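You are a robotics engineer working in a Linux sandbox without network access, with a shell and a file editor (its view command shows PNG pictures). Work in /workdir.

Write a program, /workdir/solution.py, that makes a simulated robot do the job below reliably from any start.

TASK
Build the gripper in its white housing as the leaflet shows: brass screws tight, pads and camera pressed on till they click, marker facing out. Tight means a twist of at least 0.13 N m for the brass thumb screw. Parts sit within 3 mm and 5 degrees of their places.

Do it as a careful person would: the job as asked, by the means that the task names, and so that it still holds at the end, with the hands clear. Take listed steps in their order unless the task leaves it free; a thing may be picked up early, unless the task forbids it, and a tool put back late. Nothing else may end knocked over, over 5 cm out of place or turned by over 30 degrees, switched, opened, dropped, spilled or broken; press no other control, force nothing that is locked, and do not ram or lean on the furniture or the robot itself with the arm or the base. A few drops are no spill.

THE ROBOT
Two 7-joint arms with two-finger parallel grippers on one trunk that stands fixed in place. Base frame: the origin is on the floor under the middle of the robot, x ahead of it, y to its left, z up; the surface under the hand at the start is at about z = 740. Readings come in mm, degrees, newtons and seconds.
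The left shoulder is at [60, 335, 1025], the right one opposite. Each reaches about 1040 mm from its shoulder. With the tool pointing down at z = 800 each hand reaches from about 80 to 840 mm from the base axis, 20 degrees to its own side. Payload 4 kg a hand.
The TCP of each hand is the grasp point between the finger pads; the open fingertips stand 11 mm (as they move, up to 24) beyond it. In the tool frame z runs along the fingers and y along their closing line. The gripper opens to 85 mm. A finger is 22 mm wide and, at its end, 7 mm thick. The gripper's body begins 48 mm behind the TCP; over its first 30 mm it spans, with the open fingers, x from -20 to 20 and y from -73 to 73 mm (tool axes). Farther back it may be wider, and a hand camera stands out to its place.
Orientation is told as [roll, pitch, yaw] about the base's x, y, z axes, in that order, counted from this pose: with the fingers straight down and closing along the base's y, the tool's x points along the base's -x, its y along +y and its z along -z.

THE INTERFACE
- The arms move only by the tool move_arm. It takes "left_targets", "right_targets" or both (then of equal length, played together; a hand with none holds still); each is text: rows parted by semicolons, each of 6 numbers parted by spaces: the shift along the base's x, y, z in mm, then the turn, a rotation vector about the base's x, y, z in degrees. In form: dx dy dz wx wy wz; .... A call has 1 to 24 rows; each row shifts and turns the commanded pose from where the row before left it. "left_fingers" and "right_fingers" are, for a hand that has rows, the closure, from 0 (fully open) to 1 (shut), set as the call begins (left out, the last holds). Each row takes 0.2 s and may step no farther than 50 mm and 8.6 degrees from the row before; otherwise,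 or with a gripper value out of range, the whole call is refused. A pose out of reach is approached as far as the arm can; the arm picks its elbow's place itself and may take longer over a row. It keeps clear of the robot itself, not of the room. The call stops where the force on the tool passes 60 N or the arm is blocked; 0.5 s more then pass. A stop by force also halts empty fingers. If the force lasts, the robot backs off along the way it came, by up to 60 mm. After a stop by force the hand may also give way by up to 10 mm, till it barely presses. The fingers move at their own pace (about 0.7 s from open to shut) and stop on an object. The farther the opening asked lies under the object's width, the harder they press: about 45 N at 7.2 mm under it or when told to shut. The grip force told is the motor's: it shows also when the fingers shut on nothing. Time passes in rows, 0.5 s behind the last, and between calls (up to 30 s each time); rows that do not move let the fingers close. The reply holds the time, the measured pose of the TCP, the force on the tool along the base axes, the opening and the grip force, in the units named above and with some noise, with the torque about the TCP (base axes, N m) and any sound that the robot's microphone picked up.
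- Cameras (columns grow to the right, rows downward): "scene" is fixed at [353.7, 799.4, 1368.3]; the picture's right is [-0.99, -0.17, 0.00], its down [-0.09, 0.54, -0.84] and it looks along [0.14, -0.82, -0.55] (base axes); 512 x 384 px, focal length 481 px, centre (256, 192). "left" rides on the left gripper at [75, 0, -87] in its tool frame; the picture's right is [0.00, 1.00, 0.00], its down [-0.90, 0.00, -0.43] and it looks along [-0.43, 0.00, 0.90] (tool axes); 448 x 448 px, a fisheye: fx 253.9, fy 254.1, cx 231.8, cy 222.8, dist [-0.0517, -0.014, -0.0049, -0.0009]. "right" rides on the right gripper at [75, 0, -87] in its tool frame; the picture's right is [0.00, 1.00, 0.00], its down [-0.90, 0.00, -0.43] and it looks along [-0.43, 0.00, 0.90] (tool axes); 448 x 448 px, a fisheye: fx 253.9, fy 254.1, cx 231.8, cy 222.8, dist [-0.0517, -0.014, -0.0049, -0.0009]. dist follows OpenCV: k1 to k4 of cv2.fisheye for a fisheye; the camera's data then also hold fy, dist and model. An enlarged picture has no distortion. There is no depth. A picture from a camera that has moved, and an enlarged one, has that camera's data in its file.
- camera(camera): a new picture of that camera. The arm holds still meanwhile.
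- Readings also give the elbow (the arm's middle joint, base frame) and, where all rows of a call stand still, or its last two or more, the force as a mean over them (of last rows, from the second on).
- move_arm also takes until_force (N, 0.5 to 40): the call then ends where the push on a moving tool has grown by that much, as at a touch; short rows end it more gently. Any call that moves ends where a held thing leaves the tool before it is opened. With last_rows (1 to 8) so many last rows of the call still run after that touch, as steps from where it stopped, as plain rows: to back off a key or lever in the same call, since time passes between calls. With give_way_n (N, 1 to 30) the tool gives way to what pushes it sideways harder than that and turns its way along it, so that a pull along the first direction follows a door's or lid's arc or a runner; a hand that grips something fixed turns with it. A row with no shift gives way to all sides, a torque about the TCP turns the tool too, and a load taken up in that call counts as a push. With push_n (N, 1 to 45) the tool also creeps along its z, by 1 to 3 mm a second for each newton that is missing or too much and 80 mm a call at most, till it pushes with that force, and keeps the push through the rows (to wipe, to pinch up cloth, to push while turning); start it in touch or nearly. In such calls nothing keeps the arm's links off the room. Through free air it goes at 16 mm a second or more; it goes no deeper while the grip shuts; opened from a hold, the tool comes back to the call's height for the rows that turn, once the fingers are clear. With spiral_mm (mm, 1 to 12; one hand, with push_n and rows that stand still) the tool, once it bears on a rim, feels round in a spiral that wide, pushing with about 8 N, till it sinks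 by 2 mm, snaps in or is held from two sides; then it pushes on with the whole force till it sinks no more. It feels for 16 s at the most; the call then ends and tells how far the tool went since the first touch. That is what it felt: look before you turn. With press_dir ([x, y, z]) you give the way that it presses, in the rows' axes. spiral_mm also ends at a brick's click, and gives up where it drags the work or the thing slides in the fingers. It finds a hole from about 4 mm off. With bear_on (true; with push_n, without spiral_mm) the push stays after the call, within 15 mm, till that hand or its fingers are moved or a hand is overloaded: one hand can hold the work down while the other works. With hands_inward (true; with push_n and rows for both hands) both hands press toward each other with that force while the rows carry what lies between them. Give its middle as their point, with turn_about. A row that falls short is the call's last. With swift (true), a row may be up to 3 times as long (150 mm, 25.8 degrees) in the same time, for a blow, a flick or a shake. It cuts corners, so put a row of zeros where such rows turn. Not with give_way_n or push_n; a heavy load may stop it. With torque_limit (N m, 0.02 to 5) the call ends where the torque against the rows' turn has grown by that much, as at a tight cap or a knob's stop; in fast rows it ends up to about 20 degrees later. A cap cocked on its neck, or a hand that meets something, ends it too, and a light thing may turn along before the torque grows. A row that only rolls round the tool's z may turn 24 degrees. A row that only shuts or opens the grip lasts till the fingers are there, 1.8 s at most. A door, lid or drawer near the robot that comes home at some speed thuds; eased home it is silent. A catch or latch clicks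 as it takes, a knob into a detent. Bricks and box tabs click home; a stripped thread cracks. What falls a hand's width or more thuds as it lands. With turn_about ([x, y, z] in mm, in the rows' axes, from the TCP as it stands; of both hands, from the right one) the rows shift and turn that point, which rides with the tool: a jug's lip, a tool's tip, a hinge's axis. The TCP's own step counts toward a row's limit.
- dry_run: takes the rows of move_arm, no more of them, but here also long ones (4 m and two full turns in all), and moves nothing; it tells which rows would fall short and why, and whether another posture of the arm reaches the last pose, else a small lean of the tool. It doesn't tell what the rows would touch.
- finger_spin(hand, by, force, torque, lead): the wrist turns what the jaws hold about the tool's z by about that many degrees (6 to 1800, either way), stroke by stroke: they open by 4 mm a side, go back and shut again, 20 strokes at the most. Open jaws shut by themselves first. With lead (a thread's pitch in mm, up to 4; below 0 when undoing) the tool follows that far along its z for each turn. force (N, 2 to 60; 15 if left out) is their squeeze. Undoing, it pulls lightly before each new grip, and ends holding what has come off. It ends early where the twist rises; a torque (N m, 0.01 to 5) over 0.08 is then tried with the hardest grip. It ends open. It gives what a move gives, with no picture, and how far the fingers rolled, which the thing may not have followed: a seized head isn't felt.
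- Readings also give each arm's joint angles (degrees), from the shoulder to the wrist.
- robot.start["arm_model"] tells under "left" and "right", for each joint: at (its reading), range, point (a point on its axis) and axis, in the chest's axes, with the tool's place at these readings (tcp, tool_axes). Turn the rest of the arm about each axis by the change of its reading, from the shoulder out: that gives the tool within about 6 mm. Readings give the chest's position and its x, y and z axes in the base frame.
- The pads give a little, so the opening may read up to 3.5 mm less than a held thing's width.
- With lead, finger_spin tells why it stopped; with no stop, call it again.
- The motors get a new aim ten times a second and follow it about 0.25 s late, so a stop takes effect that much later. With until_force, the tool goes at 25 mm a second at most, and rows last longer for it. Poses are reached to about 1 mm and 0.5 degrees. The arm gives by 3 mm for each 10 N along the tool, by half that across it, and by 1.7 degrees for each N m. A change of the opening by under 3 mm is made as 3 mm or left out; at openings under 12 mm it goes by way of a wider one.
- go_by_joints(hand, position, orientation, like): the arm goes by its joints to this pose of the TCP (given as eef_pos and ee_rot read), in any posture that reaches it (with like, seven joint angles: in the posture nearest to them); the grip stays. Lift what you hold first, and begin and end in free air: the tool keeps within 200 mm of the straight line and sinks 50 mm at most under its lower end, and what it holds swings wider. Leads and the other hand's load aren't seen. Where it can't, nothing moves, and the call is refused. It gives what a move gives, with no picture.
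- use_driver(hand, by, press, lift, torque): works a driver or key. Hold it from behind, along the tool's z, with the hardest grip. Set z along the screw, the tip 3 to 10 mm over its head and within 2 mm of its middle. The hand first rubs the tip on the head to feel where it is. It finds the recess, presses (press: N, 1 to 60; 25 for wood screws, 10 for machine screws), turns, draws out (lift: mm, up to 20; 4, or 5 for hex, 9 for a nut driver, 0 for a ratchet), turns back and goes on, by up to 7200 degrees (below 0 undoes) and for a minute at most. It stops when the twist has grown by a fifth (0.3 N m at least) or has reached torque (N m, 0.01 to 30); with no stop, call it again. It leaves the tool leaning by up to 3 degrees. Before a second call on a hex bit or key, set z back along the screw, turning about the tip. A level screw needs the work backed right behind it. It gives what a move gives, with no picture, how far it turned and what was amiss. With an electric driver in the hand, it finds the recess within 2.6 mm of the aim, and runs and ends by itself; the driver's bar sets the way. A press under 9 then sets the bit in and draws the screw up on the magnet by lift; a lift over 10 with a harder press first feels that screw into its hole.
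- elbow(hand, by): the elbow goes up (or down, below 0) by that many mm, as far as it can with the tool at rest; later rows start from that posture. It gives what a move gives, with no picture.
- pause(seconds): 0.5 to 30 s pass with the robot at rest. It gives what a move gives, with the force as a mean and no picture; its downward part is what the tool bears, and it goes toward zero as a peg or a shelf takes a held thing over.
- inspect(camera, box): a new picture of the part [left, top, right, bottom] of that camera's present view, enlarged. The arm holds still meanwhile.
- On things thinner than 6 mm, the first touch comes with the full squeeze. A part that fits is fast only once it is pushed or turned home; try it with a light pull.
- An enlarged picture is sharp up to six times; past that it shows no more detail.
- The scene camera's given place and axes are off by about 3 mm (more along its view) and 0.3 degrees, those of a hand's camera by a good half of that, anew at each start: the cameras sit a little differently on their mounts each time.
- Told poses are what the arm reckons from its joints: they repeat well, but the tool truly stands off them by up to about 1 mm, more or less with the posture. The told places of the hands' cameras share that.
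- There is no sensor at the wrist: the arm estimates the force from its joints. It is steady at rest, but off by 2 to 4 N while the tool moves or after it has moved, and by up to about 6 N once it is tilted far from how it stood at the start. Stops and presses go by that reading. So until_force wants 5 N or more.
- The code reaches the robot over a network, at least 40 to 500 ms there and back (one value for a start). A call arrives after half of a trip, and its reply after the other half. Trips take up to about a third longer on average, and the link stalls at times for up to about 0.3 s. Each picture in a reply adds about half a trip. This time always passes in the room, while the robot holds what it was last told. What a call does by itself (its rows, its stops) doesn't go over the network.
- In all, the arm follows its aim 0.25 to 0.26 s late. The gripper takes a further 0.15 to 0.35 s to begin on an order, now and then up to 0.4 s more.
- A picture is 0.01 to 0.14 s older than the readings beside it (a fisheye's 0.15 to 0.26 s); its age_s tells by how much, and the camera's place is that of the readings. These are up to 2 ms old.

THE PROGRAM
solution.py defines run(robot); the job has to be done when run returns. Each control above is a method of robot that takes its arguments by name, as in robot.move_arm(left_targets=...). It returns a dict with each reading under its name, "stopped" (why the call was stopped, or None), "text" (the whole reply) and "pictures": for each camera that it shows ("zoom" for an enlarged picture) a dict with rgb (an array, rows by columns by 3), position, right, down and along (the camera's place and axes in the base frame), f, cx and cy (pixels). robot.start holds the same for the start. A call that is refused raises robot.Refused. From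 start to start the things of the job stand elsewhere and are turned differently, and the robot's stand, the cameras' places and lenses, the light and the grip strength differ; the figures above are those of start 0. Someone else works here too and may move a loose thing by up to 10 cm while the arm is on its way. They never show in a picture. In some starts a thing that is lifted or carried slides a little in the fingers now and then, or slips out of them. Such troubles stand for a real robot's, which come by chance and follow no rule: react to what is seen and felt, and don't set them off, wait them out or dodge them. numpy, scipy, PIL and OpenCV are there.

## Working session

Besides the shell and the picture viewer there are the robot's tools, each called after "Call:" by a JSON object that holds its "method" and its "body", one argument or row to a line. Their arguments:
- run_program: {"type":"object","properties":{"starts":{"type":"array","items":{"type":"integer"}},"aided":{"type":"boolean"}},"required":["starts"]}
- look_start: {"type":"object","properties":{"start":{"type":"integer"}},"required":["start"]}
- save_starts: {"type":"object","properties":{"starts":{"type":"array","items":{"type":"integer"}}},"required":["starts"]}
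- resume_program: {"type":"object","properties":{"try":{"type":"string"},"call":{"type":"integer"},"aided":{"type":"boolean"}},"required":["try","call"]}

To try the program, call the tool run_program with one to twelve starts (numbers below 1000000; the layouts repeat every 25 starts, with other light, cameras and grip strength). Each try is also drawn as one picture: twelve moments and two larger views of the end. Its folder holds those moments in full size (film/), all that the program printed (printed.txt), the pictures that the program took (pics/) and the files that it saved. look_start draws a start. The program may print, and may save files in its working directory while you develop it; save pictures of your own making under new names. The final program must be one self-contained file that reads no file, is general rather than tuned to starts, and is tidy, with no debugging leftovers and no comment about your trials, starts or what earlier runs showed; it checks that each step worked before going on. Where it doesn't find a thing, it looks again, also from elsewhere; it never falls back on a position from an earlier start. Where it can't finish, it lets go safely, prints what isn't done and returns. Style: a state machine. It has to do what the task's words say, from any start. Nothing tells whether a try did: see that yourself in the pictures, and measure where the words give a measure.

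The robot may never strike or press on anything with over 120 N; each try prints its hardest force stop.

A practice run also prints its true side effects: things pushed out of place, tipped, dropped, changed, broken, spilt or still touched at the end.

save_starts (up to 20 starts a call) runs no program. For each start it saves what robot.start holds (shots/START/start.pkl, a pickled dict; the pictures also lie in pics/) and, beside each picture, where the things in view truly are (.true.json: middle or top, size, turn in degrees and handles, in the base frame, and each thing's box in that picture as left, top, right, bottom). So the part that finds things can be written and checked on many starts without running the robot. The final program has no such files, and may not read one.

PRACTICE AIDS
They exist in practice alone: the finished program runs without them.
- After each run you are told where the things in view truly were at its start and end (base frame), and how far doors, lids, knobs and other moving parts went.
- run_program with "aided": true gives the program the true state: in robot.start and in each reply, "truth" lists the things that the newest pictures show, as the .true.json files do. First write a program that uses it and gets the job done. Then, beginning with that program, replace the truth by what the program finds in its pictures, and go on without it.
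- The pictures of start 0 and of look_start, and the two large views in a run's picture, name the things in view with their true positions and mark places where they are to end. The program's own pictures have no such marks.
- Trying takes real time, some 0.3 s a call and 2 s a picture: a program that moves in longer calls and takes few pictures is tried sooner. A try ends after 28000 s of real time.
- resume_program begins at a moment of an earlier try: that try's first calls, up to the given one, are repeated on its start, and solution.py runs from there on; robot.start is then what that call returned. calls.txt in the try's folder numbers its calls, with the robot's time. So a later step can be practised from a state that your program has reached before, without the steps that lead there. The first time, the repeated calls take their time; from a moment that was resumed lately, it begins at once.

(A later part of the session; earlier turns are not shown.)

View /workdir/my/m.png

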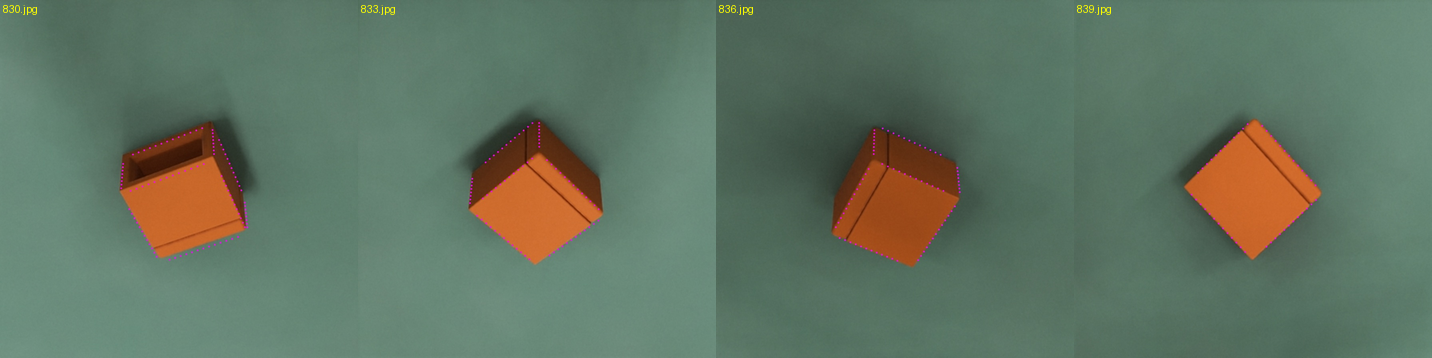

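```bash
cd /workdir; wc -l src/*; cat src/head.txt; cat src/h_job.py
```

```text
    77 src/a_geom.py
   395 src/b_shapes.py
   256 src/c_vision.py
   266 src/d_hand.py
   397 src/e_world.py
    76 src/f_calib.py
   146 src/g_search.py
   553 src/h_job.py
     6 src/head.txt
    17 src/t_survey.py
    18 src/t_truth.py
  2207 total
"""Builds the gripper in its white housing: motor, pinion, jaws, cover, thumb screws, pads, camera, marker plate.

The hands' cameras find the housing and the loose parts by fitting their shapes to the pictures. A state machine
(Job, at the end) then takes one part after another through approach, grasp, carry, align, insert, release and check,
tightens or presses it where it needs that, and looks for it again if it has been moved or has slipped.
"""


# ----------------------------------------------------------------------------------------------
# The job, as a state machine: each state is a method that returns the next state.
# ----------------------------------------------------------------------------------------------

TILES = [(x, y) for y, xs in ((230, (-200, -45, 110)), (80, (110, -45, -200))) for x in xs]
SURVEYS = (180, 1.0, as_laid_out), (240, 1.25, as_fallen), (120, 1.1, as_fallen), (180, 0.8, as_propped)
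ANCHORS = {PINION: MOTOR, SCREW: COVER, PAD: JAW}
MOST_TROUBLES, MOST_STEPS = 15, 300
STROKE = 110.0
SCREW_HOME = -5.5


def corners(shape, T):
    return apply(T, list(itertools.product(*zip(shape.skin.min(axis=0), shape.skin.max(axis=0)))))


def sight(view, part, others):
    """The part's pose near where it is thought to be, and how well the view bears it out (about 0 to 2)."""
    kind = part.kind
    yaws = range(-8, 9, 2) if leeway(kind, part.pose)[5] > 1 else [0]
    starts = [nudged(part.pose, (0, 0, 0, 0, 0, yaw)) for yaw in yaws]
    results = []
    for half in (7, 1.5):
        score, T = scan(view, kind.shape, starts, table_grid(half, 0.5), others, grain=0.4)
        found = fit([view], kind.shape, T, T, leeway(kind, T), others, reach=1.0)
        results.append((found, score + found.support))
    found, worth = max(results, key=lambda result: result[1])
    D('sight', worth - found.support, found.support, found.count, step_between(part.pose, found.pose))
    SHOW(view, [(kind.shape, found.pose)], others)
    return found, worth


def headroom(part, tool, opening):
    """How far the tool has to rise for its fingertips to stand above the part."""
    return part.kind.shape.heights(part.pose).max() - apply(tool, gripper_skin(round(opening)))[:, 2].min()


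def stray(kind, A, B):
    """The farthest that any point of the part lies apart in these two poses."""
    return np.linalg.norm(apply(A, kind.shape.skin) - apply(B, kind.shape.skin), axis=1).max()


class Job:
    def __init__(self, robot):
        self.robot = robot
        self.hands = [Hand(robot, "right"), Hand(robot, "left")]
        self.hand = self.hands[0]
        self.world = World()
        self.part = self.plan = None
        self.in_hand = None         # the held part's pose in the tool's frame
        self.goal = None            # the plan's goal, as the latest look has corrected it
        self.last_seen = None       # where a part that has gone astray was last known to be
        self.surveys = self.troubles = self.tries = 0
        self.given_up = False

    def run(self):
        state = self.prepare
        for step in itertools.count():
            ON_STATE(self, state)
            try:
                state = state()
            except (Trouble, self.robot.Refused) as trouble:
                self.complain(trouble)
                state = None if self.given_up else self.recover if self.surveys else self.give_up
            if not state:
                return
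            if (self.troubles > MOST_TROUBLES or step > MOST_STEPS) and not self.given_up:
                state = self.give_up

    def complain(self, trouble):
        print(trouble)
        self.troubles += 1

    # Getting to know the table

    def prepare(self):
        for hand in self.hands:
            hand.go_home_by_joints()
        housing = find_housing(self.hands[0])
        for hand in self.hands:
            calibrate(hand, housing)
            hand.go(hand.home, 45.0)
            hand.go_home_by_joints()
        return self.survey

    def use(self, hand):
        """One hand works at a time, and the other waits at its home."""
        for other in self.hands:
            if other is not hand and norm(step_between(other.aim, other.home)) > 10:
                self.world.travel(other, other.home)
                other.go_home_by_joints()
        self.hand = hand
        self.untwist()
        return hand

    def untwist(self):
        """Where the arm has left its usual posture, takes it home and back into that."""
        hand = self.hand
        if hand.twisted:
            with contextlib.suppress(Trouble):
                self.world.travel(hand, hand.home, None if self.in_hand is None else self.part, self.in_hand)
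            if hand.tool[2, 3] < 130:
                self.world.travel(hand, hand.within_reach(raised(hand.aim, 150 - hand.aim[2, 3])))
            hand.go_home_by_joints()

    def look_at(self, point, distance, margin, winding=180, lean=13, slant=0):
        """A view from the nearer hand, from that distance or as much farther as there is room."""
        hand = self.use(min(self.hands, key=lambda one: norm(point - one.shoulder) - 60 * (one is self.hand)))
        skin, solids = gripper_skin(FULL_OPENING), self.world.solids()
        for distance in range(distance, distance + 200, 20):
            goal = hand.vantage(point, distance, winding, lean, slant)
            if gap(apply(goal, skin), solids) > 20:
                break
        else:
            goal = hand.vantage(point, 330)
        self.world.travel(hand, goal, opening=FULL_OPENING)
        return hand.look(point, margin)

    def look_down(self, x, y, winding):
        view = self.look_at(np.array([min(x, 130), y, TABLE + 18]), 310, 125, winding)
        self.world.mat.add(view)
        return view

    def survey(self):
        """Looks over the whole table, each time from other places."""
        if self.surveys == len(SURVEYS):
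            print("not found:", ", ".join(kind.name for kind in self.world.missing()))
            return self.give_up
        winding, stretch, ways = SURVEYS[self.surveys]
        self.surveys += 1
        views = [self.look_down(x * stretch, side * y * stretch, winding) for side in SIDES for x, y in TILES]
        if LEAFLET not in self.world.fixtures and (leaflet := find_leaflet(self.world.mat)) is not None:
            self.world.fixtures[LEAFLET] = leaflet
        self.review(views, ways)
        return self.survey if self.surveys == 1 and self.world.missing() else self.choose

    def review(self, views, ways):
        """Forgets the loose parts that the views show to be gone, and adds the missing ones that they show."""
        for part in [part for part in self.world.parts if not part.seated]:
            seen = verdict(views, part.kind, part.pose, self.world.solids(part))
            if seen and seen[0] < good_merit(part.kind) - 0.08 and seen[2] < 0.6:
                D('gone', part.kind.name, seen[0])
                self.world.parts.remove(part)
        find_parts(self.world, views, ways)
        SHOW_WORLD(self)

    def search(self):
        """Looks for a part round the place where it was last known to be."""
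        x, y = self.last_seen[:2]
        count, views = len(self.world.missing()), []
        for dx, dy, winding in ((0, 0, 180), (-70, 0, 240), (0, 90, 120), (0, -90, 240), (70, 0, 120), (0, 0, 240)):
            views.append(self.look_down(x + dx, y + dy, winding))
            if len(views) > 1:
                self.review(views, as_fallen if len(views) < 6 else as_propped)
                if len(self.world.missing()) < count:
                    self.part = self.world.parts[-1]
                    return self.examine
        return self.choose

    def examine(self):
        """Looks at a part from close by and from all sides, to tell how it lies."""
        part, world = self.part, self.world
        views = [self.look_at(part.middle, 190, part.kind.shape.radius + 22, *view)
                 for view in ((290, 0, 22), (180, 0, 22), (70, 0, 22), (180, 13, 0))]
        state = self.lose(part.middle)
        known = len(world.parts)
        find_parts(world, views, as_propped)
        SHOW_WORLD(self, views)
        for found in world.parts[known:]:
            found.examined, found.failed = True, part.failed
        if part.kind in [found.kind for found in world.parts[known:]]:
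            return self.choose
        self.complain(f"it is not clear how the {part.kind.name} lies")
        return self.choose if world.loose(part.kind) else state

    def lose(self, where):
        self.world.parts.remove(self.part)
        self.part, self.in_hand, self.last_seen = None, None, where
        return self.search

    # Fetching a part

    def choose(self):
        """The next part by the leaflet, and the hand and the grip for it."""
        world = self.world
        done = sum(part.fast for part in world.parts)
        if done == len(ORDER):
            return self.finish
        kind = ORDER[done]
        if not world.loose(kind):
            return self.survey
        for self.part in world.loose(kind):
            if (tilt_of(self.part.pose) > 1 or self.part.failed) and not self.part.examined:
                return self.examine
        for planner in (lambda part: world.plan(part, self.hands, world.free_seats(kind)),
                        lambda part: world.plan_relay(part, self.hands),
                        lambda part: world.plan_freeing(part, self.hands)):
            options = [(plan, part) for part in world.loose(kind) if (plan := planner(part))]
            if options:
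                self.plan, self.part = min(options, key=lambda option: option[0].cost)
                if self.plan.rough:
                    self.complain(f"there is no proper grip on the {kind.name} where it lies")
                D('plan', kind.name, self.plan.hand.side, self.plan.cost, self.plan.detour, self.plan.goal[:3, 3], yaw_of(self.plan.goal), 'lean', 180 - tilt_of(self.plan.grip))
                return self.approach
        print(f"there is no way to take the {kind.name} to its place")
        return self.give_up

    def hover(self, tool, back, height, aside=(0,), opening=None):
        """Goes to a pose above this one from which the camera shows what lies under the fingers."""
        hand, solids = self.hand, self.world.solids()
        skin = gripper_skin(round(opening or hand.opening))
        for rise, side in itertools.product(range(height, height + 120, 10), aside):
            wanted = nudged(tool, shift(*(side * unit(tool[:2, 1]) - back * unit(tool[:2, 0])), rise))
            goal = hand.within_reach(wanted)
            if gap(apply(goal, skin), solids) > 12 and (len(aside) == 1 or norm(goal - wanted) < 15):
                return self.world.travel(hand, goal, opening=opening)
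        raise Trouble("there is no room for a close look")

    def print_faces_out(self, T, tool):
        front = -75 * np.sign(tool[:2, 1] @ T[:2, 0])
        self.hover(tool, 35, 70, aside=(front, -front))
        view = self.hand.look(corners(MARKER.shape, T), 6)
        return print_is_on_front(view, T, self.world.solids(self.part))

    def approach(self):
        """Looks at the part from close by; someone may have moved it."""
        part, plan, kind = self.part, self.plan, self.part.kind
        hand = self.use(plan.hand)
        self.hover(part.pose @ plan.grip, 35, 50, opening=plan.open_to_take)
        found, worth = sight(hand.look(corners(kind.shape, part.pose), 14), part, self.world.solids(part))
        if worth < 0.8:
            self.complain(f"the {kind.name} is not where it was")
            return self.lose(part.middle)
        if worth < 1.35 and not part.examined:
            self.complain(f"the {kind.name} does not look as it should")
            return self.examine
        moved = stray(kind, part.pose, found.pose)
        part.pose = found.pose
        if moved > 4:
            return self.choose
        if kind is MARKER and tilt_of(part.pose) < 20 and not self.print_faces_out(part.pose, part.pose @ plan.grip):
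            part.pose = part.pose @ flat(0, 0, 0, 180)
            self.complain("the marker's print is on its other face")
            return self.choose
        return self.grasp

    def grasp(self):
        hand, part, plan, kind = self.hand, self.part, self.plan, self.part.kind
        take, others = part.pose @ plan.grip, self.world.solids(part)
        opening = plan.open_to_take if on_table(kind, part.pose) else plan.open_to_leave
        *aside, above = way_out(take, plan.detour, headroom(part, take, opening) + 6)
        self.world.travel(hand, above, opening=opening)
        found, worth = sight(hand.look(corners(kind.shape, part.pose), 14), part, others)
        if found.count > 40 and (worth < 0.8 or worth > 1.3 and stray(kind, part.pose, found.pose) > 4):
            hand.rise(30)
            self.complain(f"the {kind.name} has been moved")
            return self.lose(part.middle)
        for goal in aside + [take]:
            hand.go(goal, 4.0, until_force=7)
        hand.set_opening(0)
        part.examined = False
        if not self.grips_part():
            raise Trouble(f"the {kind.name} is not between the fingers")
        view = hand.look(corners(kind.shape, part.pose), 4)
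        found = fit([view], kind.shape, part.pose, part.pose, (1, 1, 0.15, 0.3, 0.3, 2), others, reach=1.2)
        self.in_hand, self.tries = inv(view.tool) @ found.pose, 0
        D('gripped', hand.opening, hand.squeeze, found.support, found.count, step_between(part.pose, found.pose))
        SHOW(view, [(kind.shape, found.pose)], others)
        return self.carry

    def grips_part(self):
        least = 3 if self.plan.rough else self.plan.width - 4
        return least < self.hand.opening < self.plan.width + (6 if self.plan.rough else 2)

    def tool_for(self, T, height=None):
        """The tool pose that puts the held part at T, or straight above it."""
        return (T if height is None else raised(T, height - T[2, 3])) @ inv(self.in_hand)

    @property
    def held(self):
        return self.hand.tool @ self.in_hand

    def carry(self):
        hand, part, plan = self.hand, self.part, self.plan
        for goal in way_out(hand.aim, plan.detour, max(clear_height(part.kind, part.pose) - part.pose[2, 3], 10)):
            hand.go(goal, 6.0)
        return self.bring

    def bring(self):
        """Takes the held part to above its goal, with room under it in case it slides."""
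        height = clear_height(self.part.kind, self.plan.goal) + SAG
        self.world.travel(self.hand, self.tool_for(self.plan.goal, height), self.part, self.in_hand)
        return self.align

    # Putting it in

    def follow_slide(self):
        """Looks at the part in the fingers, and takes into account how it has slid: mostly straight down."""
        hand, kind = self.hand, self.part.kind
        view = hand.look(corners(kind.shape, self.held), 8)
        before, axes = view.tool @ self.in_hand, view.tool[:3, :3]
        spin = 3 if self.plan.width < 20 and kind in (MOTOR, PINION) else 0.1
        _, T = scan(view, kind.shape, [before], grid((0, 1), (0, 1), (9, 0.25)) - 6 * UP, grain=0.3)
        found, slid = (fit([view], kind.shape, start, before, (0.02, 0.02, 3, 0.05, 0.05, spin), reach=0.8)
                       for start in (before, T))
        if slid.support > max(found.support, 0.25):
            found = slid
        starts = [view.tool @ pose(rotation=turn(y=angle)) @ self.in_hand for angle in np.arange(-15, 15.1, 1.5)]
        _, T = scan(view, kind.shape, starts, (grid((8, 0.5), (0, 1), (10, 0.5)) + 4 * UP) @ axes.T, grain=0.3)
        free = fit([view], kind.shape, T, before, (3, 0.4, 3, 0.4, 3, 0.6), axes=axes, reach=1.0)
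        D('in hand', found.support, found.count, step_between(before, found.pose)[[2, 5]], 'free', free.support, step_between(self.in_hand, inv(view.tool) @ free.pose))
        if free.support > found.support + 0.15 and (kind.shape.radius > 25 or found.support < 0.28):
            found = free
        SHOW(view, [(kind.shape, found.pose)])
        self.in_hand = inv(view.tool) @ found.pose

    def sight_seat(self, T, anchor, load=NOTHING):
        """The pose T, corrected by a look at what it sits on: the seated part 'anchor', or else the housing."""
        kind = self.part.kind
        view = self.hand.look((*T[:2, 3], kind.mouth if kind is PAD else min(kind.mouth, 0)), 45)
        shape, place = (anchor.kind.shape, anchor.pose) if anchor else (HOUSING, ORIGIN)
        others = joined([load, self.world.solids(self.part, anchor or HOUSING)])
        found = fit([view], shape, place, place, (0.7, 0.7, 0.1, 0.03, 0.03, 0.2), others, reach=1.2)
        D('anchor', found.support, found.count, step_between(place, found.pose)[[0, 1, 5]])
        SHOW(view, [(shape, found.pose)], others)
        return found.pose @ inv(place) @ T if found.count > 35 and found.support > 0.55 else T

    def align(self):
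        """Checks how the part lies in the fingers, and where its seat is from here."""
        hand, plan, kind = self.hand, self.plan, self.part.kind
        hand.rest()
        if not self.grips_part():
            raise Trouble(f"the {kind.name} has slipped")
        if not plan.rough:
            self.follow_slide()
        hand.go(self.tool_for(plan.goal, clear_height(kind, plan.goal)), 5.0)
        self.goal = plan.goal
        if on_table(kind, plan.goal):
            return self.set_down
        anchor = min(self.world.seated(ANCHORS.get(kind)), default=None,
                     key=lambda other: norm(other.pose[:2, 3] - plan.goal[:2, 3]))
        self.goal = self.sight_seat(plan.goal, anchor, placed(kind.shape.solids, self.held))
        return self.insert

    def shortfall(self):
        return self.held[2, 3] - self.goal[2, 3]

    def insert(self):
        """Lowers the part into its seat; where it catches, feels round for the way in (a pad would drag its jaw)."""
        hand, kind = self.hand, self.part.kind
        hand.snapped = False
        hand.go(self.tool_for(self.goal, kind.mouth + 3), 5.0, until_force=7)
        hand.lower(self.shortfall() + 3)
        D('lowered', step_between(self.goal, self.held), hand.force)
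        if kind is PAD and kind.slack < self.shortfall() < kind.mouth - self.goal[2, 3] - 2:
            hand.lower(self.shortfall() + 5, force=12)
            D('pushed on', step_between(self.goal, self.held), hand.force)
        while (before := self.shortfall()) > kind.slack:
            if kind is not PAD:
                hand.push(10, spiral_mm=3)
            D('felt', step_between(self.goal, self.held), hand.force)
            if self.shortfall() > max(before - 1.5, kind.slack):
                raise Trouble(f"the {kind.name} does not go in")
        return self.release

    def set_down(self):
        self.hand.go(self.tool_for(self.goal, self.goal[2, 3] + 12), 4.0, until_force=7)
        self.hand.lower(22)
        return self.release

    def release(self):
        hand, part, plan = self.hand, self.part, self.plan
        part.pose, part.seated, self.in_hand = plan.goal, not on_table(part.kind, plan.goal), None
        pressing = hand.force[2] > 7
        hand.set_opening(plan.open_to_leave)
        if pressing:
            hand.ease_off()
        hand.rise(headroom(part, hand.aim, hand.opening) + 12)
        if not part.seated:
            return self.examine if plan.rough else self.choose
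        if 180 - tilt_of(plan.grip) > part.kind.lean + 1:
            self.plan = self.world.plan(part, self.hands, [part.pose]) or plan
        return self.check

    def check(self):
        """Looks whether the part sits in its place."""
        hand, part, kind = self.use(self.plan.hand), self.part, self.part.kind
        self.hover(part.pose @ self.plan.grip, 25, 45)
        view = hand.look(corners(kind.shape, part.pose), 14)
        others = self.world.solids(part)
        found, worth = sight(view, part, others)
        off = step_between(part.pose, found.pose)
        if worth < 1.05:
            self.complain(f"the {kind.name} is not seen in its place")
            return self.lose(part.middle)
        if norm(off[:2]) > 2.4 or (kind.period > 30 and abs(off[5]) > 4.5):
            _, T = scan(view, kind.shape, [part.pose], grid((1, 0.5), (1, 0.5), (8, 0.5)) + 8 * UP, others, grain=0.4)
            high = fit([view], kind.shape, T, T, (1, 1, 1, 2, 2, 3), others, reach=1.2)
            part.pose, part.seated = max(found, high, key=lambda one: one.support).pose, False
            self.complain(f"the {kind.name} sits badly")
            return self.choose
        if kind is MARKER and not self.print_faces_out(part.pose, part.pose @ self.plan.grip):
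            part.pose, part.seated = part.pose @ flat(0, 0, 0, 180), False
            self.complain("the marker faces inward")
            return self.choose
        if kind is SCREW:
            return self.tighten
        if kind in (PAD, CAMERA) and not hand.snapped:
            return self.press
        part.fast = True
        return self.choose

    # Making it fast

    def touch_top(self, rotation, opening):
        """Sets the fingertips down on the seated part, and tells at what height they touch it."""
        hand, part = self.hand, self.part
        tip = (-11 * np.clip(rotation[2, 0] / 0.05, -1, 1), 0, tip_reach(opening))
        top = pose(part.pose[:3, 3] + part.kind.height * UP - rotation @ tip, rotation)
        self.world.travel(hand, raised(top, 14))
        hand.set_opening(opening)
        hand.go(raised(top, 7), 5.0)
        hand.lower(16)
        return apply(hand.tool, tip)[2]

    def press(self):
        """Presses with the fingertips, on the camera to either side of its lenses, until the part clicks."""
        hand, part, kind = self.hand, self.part, self.part.kind
        top = self.touch_top((part.pose @ self.plan.grip)[:3, :3], 35 if kind is CAMERA else 0)
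        D('touched', top - part.pose[2, 3] - kind.height)
        if not -3 < top - part.pose[2, 3] - kind.height < kind.slack + 4:
            raise Trouble(f"the fingertips don't rest on the {kind.name}")
        for force in (20, 28, 36):
            hand.push(force)
            D('pushed', force, hand.snapped)
            if hand.snapped:
                break
        hand.ease_off()
        hand.rise(12)
        if not hand.snapped:
            raise Trouble(f"the {kind.name} has not clicked")
        return self.check

    def tighten(self):
        """Runs the screw down in strokes that stay clear of the jaw's post, and tries the twist."""
        part = self.part
        middles = [pose((*part.pose[:2, 3], 11.5 + tip_reach(18)), tool_rotation(yaw)) for yaw in (90, 270)]
        options = [(hand, [T @ flat(0, 0, 0, k * STROKE / 2) for k in SIDES]) for hand in self.hands for T in middles]
        hand, (start, end) = min(options, key=lambda option: option[0].strain(np.array(option[1])).max())
        if np.isinf(hand.strain(np.array([start, end])).max()):
            print("the screw can't be reached from straight above")
            return self.give_up
        self.use(hand)
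        self.world.travel(hand, hand.within_reach(raised(start, 24)), opening=27)
        hand.go(start, 4.0, until_force=7)
        forward = np.array([0, 0, -1.0, 0, 0, -STROKE]) / 5
        for strokes in (22, 3, 3, 4, 6):
            for _ in range(strokes):
                hand.play([STILL] * 4 + [forward] * 5, 0)
                if abs(hand.opening - 17.5) > 2.5:
                    raise Trouble("the screw's head is not between the fingers")
                hand.play([STILL] * 4 + [-forward] * 5, 25)
            hand.go(start @ flat(0, 0, 0, 30))
            reply = hand.call("finger_spin", hand=hand.side, by=40, force=60, torque=0.14)
            D('strokes', strokes, step_between(start, hand.tool)[:3])
            hand.aim = hand.tool.copy()
            hand.go(start, opening=25)
            if "twist" in reply["text"]:
                break
        else:
            raise Trouble("the screw does not get tight")
        hand.rise(24)
        top = self.touch_top(start[:3, :3], 0)
        hand.rise(12)
        D('screw down', top - SCREW.height)
        if top > SCREW_HOME + SCREW.height + 2.5:
            raise Trouble("the screw is not all the way down")
        part.pose, part.fast = raised(part.pose, SCREW_HOME - part.pose[2, 3]), True
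        return self.choose

    # When a step has gone wrong, and at the end

    def get_clear(self):
        hand = self.hand
        hand.rest()
        if hand.force[2] > 7:
            hand.ease_off()
        hand.aim = hand.tool.copy()

    def lift_held(self):
        self.hand.rise(np.clip(clear_height(self.part.kind, self.plan.goal) - self.held[2, 3], 10, 75))

    def recover(self):
        """Backs off from whatever went wrong, and picks the job up again from what the hand has."""
        hand, part, plan = self.hand, self.part, self.plan
        self.get_clear()
        self.tries += 1
        if self.in_hand is not None and self.grips_part():
            self.lift_held()
            if self.tries % 3 == 0 and (place := self.world.place_to_put(part, hand, self.in_hand)) is not None:
                part.failed.append(plan)
                plan.goal = place
            self.untwist()
            return self.bring
        if self.in_hand is not None:
            where = apply(self.held, part.kind.shape.middle)
            if norm(self.held[:2, 3] - plan.goal[:2, 3]) < 6:
                return self.release
            hand.rise(30)
            return self.lose(where)
        if hand.squeeze > 2:
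            hand.set_opening(hand.opening + 8)
        with contextlib.suppress(Trouble):
            hand.rise(40)
        if part and plan and not part.seated:
            part.failed.append(plan)
        return self.check if part and part.seated and not part.fast else self.choose

    def give_up(self):
        """Puts down what is held, draws the hands back and tells what is left to do."""
        self.given_up = True
        done = sum(part.fast for part in self.world.parts)
        print("not done:", ", ".join(kind.name for kind in ORDER[done:]))
        hand = self.hand
        self.get_clear()
        if self.in_hand is not None and self.grips_part():
            self.lift_held()
            if (place := self.world.place_to_put(self.part, hand, self.in_hand)) is not None:
                self.world.travel(hand, raised(self.tool_for(place), 12), self.part, self.in_hand)
            hand.lower(self.part.kind.shape.heights(self.held).min() - TABLE + 3)
        hand.set_opening(min(hand.opening + 8, FULL_OPENING))
        hand.rise(50)
        return self.withdraw if self.surveys else None

    def withdraw(self):
        for hand in self.hands:
            self.world.travel(hand, hand.home)

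    def finish(self):
        """Draws the hand well back, and from there looks whether the last parts are still in their places."""
        views = [self.look_at(np.zeros(3), 330, 105, winding, 25) for winding in (110, 250, 180)]
        for part in self.world.parts:
            if part.kind in (SCREW, PAD, CAMERA, MARKER):
                others = self.world.solids(part)
                D('final', part.kind.name, np.array([merit(view, part.kind, part.pose, others)[0] for view in views]))
                if max(merit(view, part.kind, part.pose, others)[0] for view in views) < 0.45:
                    print(f"not done: the {part.kind.name} has left its place")


def run(robot):
    Job(robot).run()
```

```bash
cd /workdir; cat src/e_world.py
```

```text
# ----------------------------------------------------------------------------------------------
# The parts of the kit, how they are gripped and where they go; all in the housing's frame.
# ----------------------------------------------------------------------------------------------

@dataclass(frozen=True, eq=False)
class Kind:
    name: str
    shape: Shape
    period: float           # it looks the same after this turn about its z; 0 if it is round
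    ways: tuple             # (yaw of the tool, width) for each way to grip it
    grip_z: float           # the middle of the grip
    tip_z: float            # the fingertips stay above this
    seats: tuple            # (x, y, z, yaw)
    mouth: float            # the height of its origin when it begins to go in
    slack: float            # this far above its seat it is past all that could catch it
    stand: float = 0.0      # how high above the mat it is laid out
    slides: tuple = (0, -4, 4, -7, 7)    # how far from its middle it may be gripped
    lean: float = 35.0      # how far the tool may lean about the closing line

    @property
    def height(self):
        return self.shape.skin[:, 2].max()

    def alike(self, T):
        """All poses that show the part as T does."""
        return [T @ flat(0, 0, 0, yaw) for yaw in np.arange(0, 360, self.period or 15)]


def all_round(width):
    return tuple((yaw, width) for yaw in range(0, 360, 15))


def across_y(width):
    return (0, width), (180, width)


def across_x(width):
    return (90, width), (270, width)


MOTOR = Kind("motor", motor_shape(), 90, across_x(8) + across_y(8), 43, 34.5,
             ((0, 0, FLOOR - 32, 0),), mouth=FLOOR, slack=5, lean=28)
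PINION = Kind("pinion", pinion_shape(), 30, all_round(16), 17, 12,
              ((0, 0, FLOOR, 0),), mouth=6.5, slack=2.5, lean=28)
JAW = Kind("jaw", jaw_shape(), 360, across_y(8), 54, 42,
           ((0, POST_Y, FLOOR, 0), (0, -POST_Y, FLOOR, 180)), mouth=0, slack=2.5)
COVER = Kind("cover", cover_shape(), 180, across_x(58), 3, 0.4,
             ((0, 0, 0, 0),), mouth=POST_TOP, slack=1.6, stand=12, slides=(0, -20, 20, -65, 65), lean=14)
SCREW = Kind("screw", screw_shape(), 0, all_round(18), 21, 14,
             ((0, SCREW_Y, -1, 0), (0, -SCREW_Y, -1, 0)), mouth=5, slack=3, lean=28)
PAD = Kind("pad", pad_shape(), 180, across_x(22.5) + across_y(14.5), 15, 7,
           ((0, POST_Y, 37.5, 0), (0, -POST_Y, 37.5, 0)), mouth=POST_TOP, slack=6, slides=(0, -5, 5, -10, 10))
CAMERA = Kind("camera", camera_shape(), 180, across_y(42), 19, 12,
              ((TRAY_X, 0, -12.5, 0),), mouth=-8, slack=3)
MARKER = Kind("marker plate", marker_shape(), 360, across_x(8), 55, 48,
              ((SLOT_X, 0, -34.5, 0),), mouth=-24, slack=3, stand=4, lean=28)
ORDER = (MOTOR, PINION, JAW, JAW, COVER, SCREW, SCREW, PAD, PAD, CAMERA, MARKER)
LEAST_ROOM = 1.8
SAG = 12.0      # how far a part may slide down in the fingers on its way
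HOUSING, LEAFLET, MARKER_HOLDER = housing_shape(), leaflet_shape(), marker_holder_shape()
ORIGIN = np.eye(4)


@dataclass(frozen=True)
class Fallen:
    """What it takes to pick up a part that no longer stands as it was laid out."""
    turns: tuple            # (turn about its own z, tilt) for each way it may lie
    faces: tuple            # (yaw, width, half length, bottom, top) for each pair of faces to grip


FALLEN = {
    MOTOR: Fallen(((0, 90),), ((0, 28, 13, 2, 30), (90, 28, 13, 2, 30))),
    PINION: Fallen(((15, 90), (15, 118.6), (0, 180)), ((-15, 27, 3, 0, 10), (0, 28, 0, 0, 10), (15, 27, 3, 0, 10))),
    JAW: Fallen(((180, 106.8), (-90, 90), (23, 90)), ((0, 8, 8, 12, 64), (90, 16, 4, 12, 64))),
    COVER: Fallen((), ((90, 58, 20, 0, 5),)),
    SCREW: Fallen(((0, 65), (0, 90), (0, 180)), ((0, 18, 0, 16, 25.5),)),
    PAD: Fallen(((0, 90), (90, 90), (0, 180)), ((0, 14.5, 11, 0, 22), (90, 22.5, 7, 0, 22))),
    CAMERA: Fallen(((0, 90), (90, 90), (0, 180)), ((0, 42, 11, 0, 25), (90, 22, 21, 0, 25))),
    MARKER: Fallen(((0, 90), (180, 90)), ((0, 46, 4, 0, 60), (90, 8, 23, 20, 60))),
}
# These go straight to their seats even when they have fallen; the height on them that the fingers must stay above.
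UNSTEADY = {SCREW: 7.5, COVER: -0.5}


def lying(kind, rotation, level=TABLE):
    """The pose in which the part, so turned, rests at this level with its middle over the origin."""
    T = pose(-rotation @ kind.shape.middle, rotation)
    return raised(T, level - kind.shape.heights(T).min())


def ways_to_lie(kind, level=TABLE):
    return [lying(kind, turn(y=tilt) @ turn(z=roll), level) for roll, tilt in ((0, 0), *FALLEN[kind].turns)]


@dataclass(eq=False)
class Part:
    kind: Kind
    pose: np.ndarray
    seated: bool = False
    fast: bool = False      # seated, tightened or pressed home where it needs that, and checked
    examined: bool = False  # seen from all sides since it last moved
    failed: list = field(default_factory=list)      # plans that went wrong

    @property
    def middle(self):
        return apply(self.pose, self.kind.shape.middle)

    @property
    def solids(self):
        return placed(self.kind.shape.solids, self.pose)


@dataclass
class Plan:
    hand: Hand
    grip: np.ndarray        # the tool's pose in the part's frame
    width: float
    goal: np.ndarray        # where the part goes: a seat, or a place on the mat for a change of grip
    cost: float
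    detour: float = 0.0     # how far to the side the hand comes down, to get under an overhang
    rough: bool = False     # the part may turn in this grip, which only gets it out of a tight spot

    @property
    def open_to_take(self):
        return min(self.width + 11, FULL_OPENING)

    @property
    def open_to_leave(self):
        return self.width + 7


def on_table(kind, T):
    return kind.shape.heights(T).min() < TABLE + 20


def upright(kind, T):
    """Whether the part stands so that one of its usual grips will do."""
    return tilt_of(T) < 20 and T[2, 3] + kind.tip_z > TABLE + 3


def clear_height(kind, T):
    """The height of the part's origin at which it hovers over this pose."""
    return max(kind.mouth, 0) + 18 if tilt_of(T) < 20 and not on_table(kind, T) else T[2, 3] + 22


@functools.lru_cache(maxsize=None)
def grips(kind):
    """The usual ways of holding the part: the tool's poses in the part's frame, the widths and the costs."""
    found = []
    leans = [k * lean for lean in (3.5, 7, 10.5, 14, 21, 28, 35, 45) if lean <= kind.lean for k in SIDES]
    for (yaw, width), slide, lean in itertools.product(kind.ways, kind.slides, [0] + leans):
        rotation = turn(z=yaw) @ turn(y=lean) @ DOWN
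        angle = np.radians(abs(lean))
        beyond = (kind.grip_z - kind.tip_z - 11 * np.sin(angle)) / np.cos(angle)
        middle = turn(z=yaw) @ (slide, 0, kind.grip_z)
        found.append((pose(middle + (beyond - tip_reach(width)) * rotation[:, 2], rotation), width,
                      abs(lean) / 7 + (lean / 14) ** 2 + 3 * abs(slide) / max(kind.slides)))
    return tuple(np.array(column) for column in zip(*found))


@functools.lru_cache(maxsize=None)
def slanted_grips(kind, floors):
    """The same for a part that is turned on its way; each floor (up, level) is one that it rests on, in its frame."""
    found = []
    for (yaw, width, half, bottom, top), flip in itertools.product(FALLEN[kind].faces, (0, 180)):
        face = (grid((half, 1.5), (0, 1), ((top - bottom) / 2, 1)) + (top + bottom) / 2 * UP) @ turn(z=yaw).T
        widest = np.abs(kind.shape.skin @ turn(z=yaw)[:, 1]).max()
        bounds = np.array(floors + (((*UP, bottom),) if widest > width / 2 + 1 else ()))
        skin = gripper_skin(round(min(width + 11, FULL_OPENING)))
        for lean in range(-180, 180, 5):
            rotation = turn(z=yaw + flip) @ turn(y=lean) @ DOWN
            leans = angle_between(np.array(floors)[:, :3], -rotation[:, 2])
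            if leans.max() > 60:
                continue
            places = face.mean(axis=0) + grid((35, 1), (0, 1), (40, 1)) @ rotation.T
            lowest = (skin @ rotation.T @ bounds[:, :3].T - np.where(skin[:, 2:] > -30, 1.5, 16)).min(axis=0)
            places = places[(places @ bounds[:, :3].T + lowest > bounds[:, 3]).all(axis=1)]
            local = (face - places[:, None]) @ rotation[:, ::2] - (0, tip_reach(width) - 15)
            touched = (np.abs(local) < (10, 14)).all(axis=2)[..., None]
            count = np.maximum(touched.sum(axis=1), 1)
            centre = (local * touched).sum(axis=1) / count
            spread = np.sqrt((((local - centre[:, None]) ** 2 * touched).sum(axis=1) / count).sum(axis=1))
            off_centre = np.linalg.norm(centre - (0, 6), axis=1) + np.linalg.norm(centre - local.mean(axis=1), axis=1)
            costs = np.where(spread > 1.5, 8 / np.maximum(spread, 1) + off_centre / 20, np.inf)
            if np.isfinite(costs).any():
                found.append((pose(places[costs.argmin()], rotation), width, costs.min() + np.sum(leans / 20 + (leans / 30) ** 2)))
    return tuple(np.array(column) for column in zip(*found))


def pinches(part):
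    """Grips across the part's bulk in any direction, whatever faces the fingers meet."""
    points = apply(part.pose, part.kind.shape.skin)
    level = max(points[:, 2].min() + 1.5, points[:, 2].max() - 25)
    points = points[points[:, 2] > level - 2]
    centre, found = points.mean(axis=0), []
    for yaw, slide, lean in itertools.product(range(0, 360, 15), (0, -5, 5, -9, 9), range(-42, 43, 14)):
        along, across, _ = ((points - centre) @ turn(z=yaw)).T
        across = across[np.abs(along - slide) < 16]
        if len(across) and (width := np.ptp(across)) < 66:
            rotation, angle = turn(z=yaw) @ turn(y=lean) @ DOWN, np.radians(abs(lean))
            beyond = (centre[2] - level - 11 * np.sin(angle)) / np.cos(angle)
            middle = centre + turn(z=yaw) @ (slide, across.min() + width / 2, 0)
            T = pose(middle + (beyond - tip_reach(0.7 * width)) * rotation[:, 2], rotation)
            if gap(apply(T, gripper_skin(round(width + 11))), part.solids) > 2:
                found.append((inv(part.pose) @ T, width, width / 8 + abs(slide) / 2 + abs(lean) / 7))
    return tuple(np.array(column) for column in zip(*found))


def grips_for(kind, start, goal):
    if upright(kind, start) and upright(kind, goal):
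        return grips(kind)
    if not on_table(kind, goal) and kind not in UNSTEADY:
        return ()
    floors = [(*start[2, :3], kind.shape.heights(start).min() - start[2, 3]),
              (*goal[2, :3], TABLE - goal[2, 3]) if on_table(kind, goal) else (*UP, UNSTEADY[kind])]
    return slanted_grips(kind, tuple(map(tuple, np.round(floors, 2))))


def way_out(take, detour, height):
    """Poses from the grip on a loose part, first aside between the fingers' planes and then up."""
    aside = nudged(take, shift(*(detour * unit(take[:2, 0])), 2))
    return ([aside] if detour else []) + [raised(aside, height)]


class World:
    """What is known of the things on the table."""

    def __init__(self):
        self.parts, self.fixtures = [], {HOUSING: ORIGIN}
        self.mat = MatMap()

    def solids(self, *without):
        return joined([placed(shape.solids, T) for shape, T in self.fixtures.items() if shape not in without]
                      + [part.solids for part in self.parts if part not in without])

    def loose(self, kind):
        return [part for part in self.parts if part.kind is kind and not part.seated]

    def seated(self, kind):
        return [part for part in self.parts if part.kind is kind and part.seated]

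    def missing(self):
        kinds = list(ORDER)
        for part in self.parts:
            kinds.remove(part.kind)
        return kinds

    def free_seats(self, kind):
        seats = [flat(*seat) for seat in kind.seats]
        seats = [T for T in seats if all(norm(T[:2, 3] - part.pose[:2, 3]) > 20 for part in self.seated(kind))]
        return [T for seat in seats for T in kind.alike(seat)]

    def room_to_take(self, part, plan, solids):
        """How clear the hand stays on its way to the part, and the detour that this needs."""
        take, skin = part.pose @ plan.grip, gripper_skin(round(plan.open_to_take))
        if not on_table(part.kind, part.pose):
            skin = gripper_skin(round(plan.open_to_leave))
            return min(gap(apply(raised(take, height), skin), solids) for height in (0, 20, 50)) + LEAST_ROOM, 0.0
        at_grip = gap(apply(take, skin), solids)
        if at_grip < LEAST_ROOM:
            return at_grip, 0.0
        load = apply(inv(plan.grip), part.kind.shape.skin)
        for detour in np.sign(take[:2, 0] @ take[:2, 3]) * np.array([0, 12, 24, 40]):
            way = [way_out(take, detour, height)[-1] for height in (0, 12, 25, 40, 60, 80)]
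            way.append(way_out(take, detour / 2, 0)[-1])
            room = min(gap(apply(T, skin), solids) for T in way)
            if room > min(at_grip - 0.5, 6) and all(gap(apply(T, load), HOUSING.solids) > 2.5 for T in way[1:-1]):
                return min(room, at_grip), detour
        return 0.0, 0.0

    def clutter(self, take, opening):
        """The share of the fingertips that would come down low where no bare mat was seen."""
        points = apply(take, gripper_skin(round(opening)))
        low = points[points[:, 2] < TABLE + 17]
        return 1 - self.mat.bare(low).mean() if len(low) else 0.0

    def plan(self, part, hands, goals, tolls=0.0, rough=False):
        """The cheapest way to take the part to one of the goals without a change of grip, or None."""
        options = pinches(part) if rough else grips_for(part.kind, part.pose, goals[0])
        if not options:
            return None
        poses, widths, costs = options
        take, above = part.pose @ poses, pose(UP) - ORIGIN
        leave = np.array(goals)[:, None] @ poses
        lifts = np.array([clear_height(part.kind, T) - T[2, 3] + SAG for T in goals])[:, None, None, None]
        totals = np.array([costs + np.maximum(hand.strain(take), hand.strain(take + 45 * above))
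                           + np.maximum(hand.strain(leave), hand.strain(leave + lifts * above)) for hand in hands])
        totals += np.reshape(tolls, (-1, 1))
        for failed in part.failed:
            alike = (poses[:, :3, :3] * failed.grip[:3, :3]).sum(axis=(1, 2)) > 2.85
            totals[[hand is failed.hand for hand in hands]] += 4 * alike
        solids = self.solids(part)
        best, rooms = None, {}
        for h, s, g in zip(*np.unravel_index(np.argsort(totals, axis=None), totals.shape)):
            if totals[h, s, g] >= (best.cost if best else np.inf):
                break
            plan = Plan(hands[h], poses[g], widths[g], goals[s], totals[h, s, g], rough=rough)
            if g not in rooms:
                rooms[g] = *self.room_to_take(part, plan, solids), self.clutter(take[g], plan.open_to_take)
            room, plan.detour, clutter = rooms[g]
            plan.cost += max(10 - room, 0) ** 2 / 10 + abs(plan.detour) / 10 + 3 * clutter
            if room >= LEAST_ROOM and (not best or plan.cost < best.cost):
                skin = apply(leave[s, g], gripper_skin(round(plan.open_to_leave)))
                room = min(gap(skin + height * UP, solids) for height in (0, 20, 50))
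                room -= 6 * on_table(part.kind, plan.goal)
                plan.cost += max(3 - room, 0)
                if room > 0.2 and (not best or plan.cost < best.cost):
                    best = plan
        return best

    def free_spots(self, part):
        """Places on the bare mat with room all round the part, those between the robot and the housing first."""
        spots = grid((100, 25), (250, 25), (0, 1)) + (-140, 0, TABLE)
        round_it = table_grid(part.kind.shape.radius + 15, 4)
        round_it = round_it[np.linalg.norm(round_it, axis=1) < part.kind.shape.radius + 15]
        solids = self.solids(part)
        spots = [spot for spot in spots if self.mat.bare(spot + round_it).mean() > 0.97
                 and min(gap(spot + round_it + height * UP, solids) for height in (5, 45)) > 15]
        return sorted((spot[:2] for spot in spots), key=lambda spot: norm(spot - (-140, 0)))

    def plan_turned(self, part, hands, goals, tolls=0.0):
        """As plan; a part that stands on its head may be taken to be turned in any way that shows it alike."""
        starts = part.kind.alike(part.pose) if tilt_of(part.pose) > 170 else [part.pose]
        options = []
        for part.pose in starts[::1 + len(starts) // 13]:
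            if plan := self.plan(part, hands, goals, tolls):
                options.append((plan, part.pose))
        plan, part.pose = min(options, key=lambda option: option[0].cost, default=(None, starts[0]))
        return plan

    def plan_relay(self, part, hands):
        """A way to set the part down from where it gets to its seat: upright if possible, else lying better."""
        others = World()
        others.parts, others.fixtures, others.mat = [p for p in self.parts if p is not part], self.fixtures, self.mat
        kind, rests = part.kind, ways_to_lie(part.kind)
        places = [flat(*spot, 0, yaw) for spot in self.free_spots(part)[:20:4] for yaw in range(0, 360, 30)]
        if not places:
            return None
        if kind is SCREW and tilt_of(part.pose) > 135:
            tipped = lying(kind, turn(y=110), TABLE + 4)
            return (self.plan_turned(part, hands, [T @ tipped for T in places])
                    or self.plan_turned(part, hands, [T @ rests[-1] for T in places]))
        ends = [(self.free_seats(kind), 0.0)]
        for rest in rests[1:] if kind is SCREW and not upright(kind, part.pose) else rests:
            onward = [[others.plan(Part(kind, T @ rest), hands, *end) for end in ends] for T in places]
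            tolls = [min((plan.cost for plan in plans if plan), default=np.inf) for plans in onward]
            if kind is PINION and upright(kind, rest) and not upright(kind, part.pose):
                rest = lying(kind, turn(y=35) @ turn(z=15))     # from there it rights itself
            goals = [T @ rest for T in places]
            if plan := self.plan_turned(part, hands, goals, tolls):
                return plan
            ends.append((goals, tolls))
        return None

    def plan_freeing(self, part, hands):
        """A way to move the part, just as it lies, from where no proper grip has room to where there is plenty."""
        rest = lying(part.kind, part.pose[:3, :3])
        goals = [flat(*spot, 0, yaw) @ rest for spot in self.free_spots(part)[:20:4] for yaw in range(0, 360, 30)]
        return self.plan(part, hands, goals, rough=True) if goals else None

    def place_to_put(self, part, hand, in_hand):
        """Where the held part can be set down just as it is held, or None."""
        rest, skin = lying(part.kind, (hand.tool @ in_hand)[:3, :3]), gripper_skin(round(hand.opening + 8))
        for spot, yaw in itertools.product(self.free_spots(part), (0, -30, 30, -60, 60, -90, 90)):
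            goal = flat(*spot, 0, yaw) @ rest
            tool = goal @ inv(in_hand)
            if np.isfinite(hand.strain(np.array([tool, raised(tool, 30)]))).all() and gap(apply(tool, skin), self.solids(part)) > 12:
                return goal

    def route(self, hand, goal, held=None, in_hand=None, opening=None):
        """Poses to the goal: up, across at the least height that is clear, and down."""
        solids = self.solids(held)
        skin = gripper_skin(round(max(hand.opening, opening or 0)))
        if held:
            load = apply(in_hand, held.kind.shape.skin)
            skin = np.r_[skin, load, load + SAG * UP]
        step = 25.0 if held else 45.0
        start = hand.aim
        straight = hand.between(start, goal, 8.0)
        if len(straight) < 12 and all(gap(apply(T, skin), solids) > 9 for T in [start] + straight):
            return hand.between(start, goal, step)
        for rise in range(0, 260, 15):
            height = max(start[2, 3], goal[2, 3]) + rise
            up, over = (hand.within_reach(raised(T, height - T[2, 3])) for T in (start, goal))
            across = [apply(T, skin) for T in [up] + hand.between(up, over, 12.0)]
            if all(points[:, 2].min() > TABLE + 25 and gap(points, solids) > 11 for points in across):
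                poses = []
                for A, B in ((start, up), (up, over), (over, goal)):
                    if norm(step_between(A, B)) > 0.01:
                        poses += hand.between(A, B, step) + [B, B]
                return poses[:-2] or [goal]
        raise Trouble("there is no clear way to the goal")

    def travel(self, hand, goal, held=None, in_hand=None, opening=None):
        hand.follow(self.route(hand, goal, held, in_hand, opening), opening)
```

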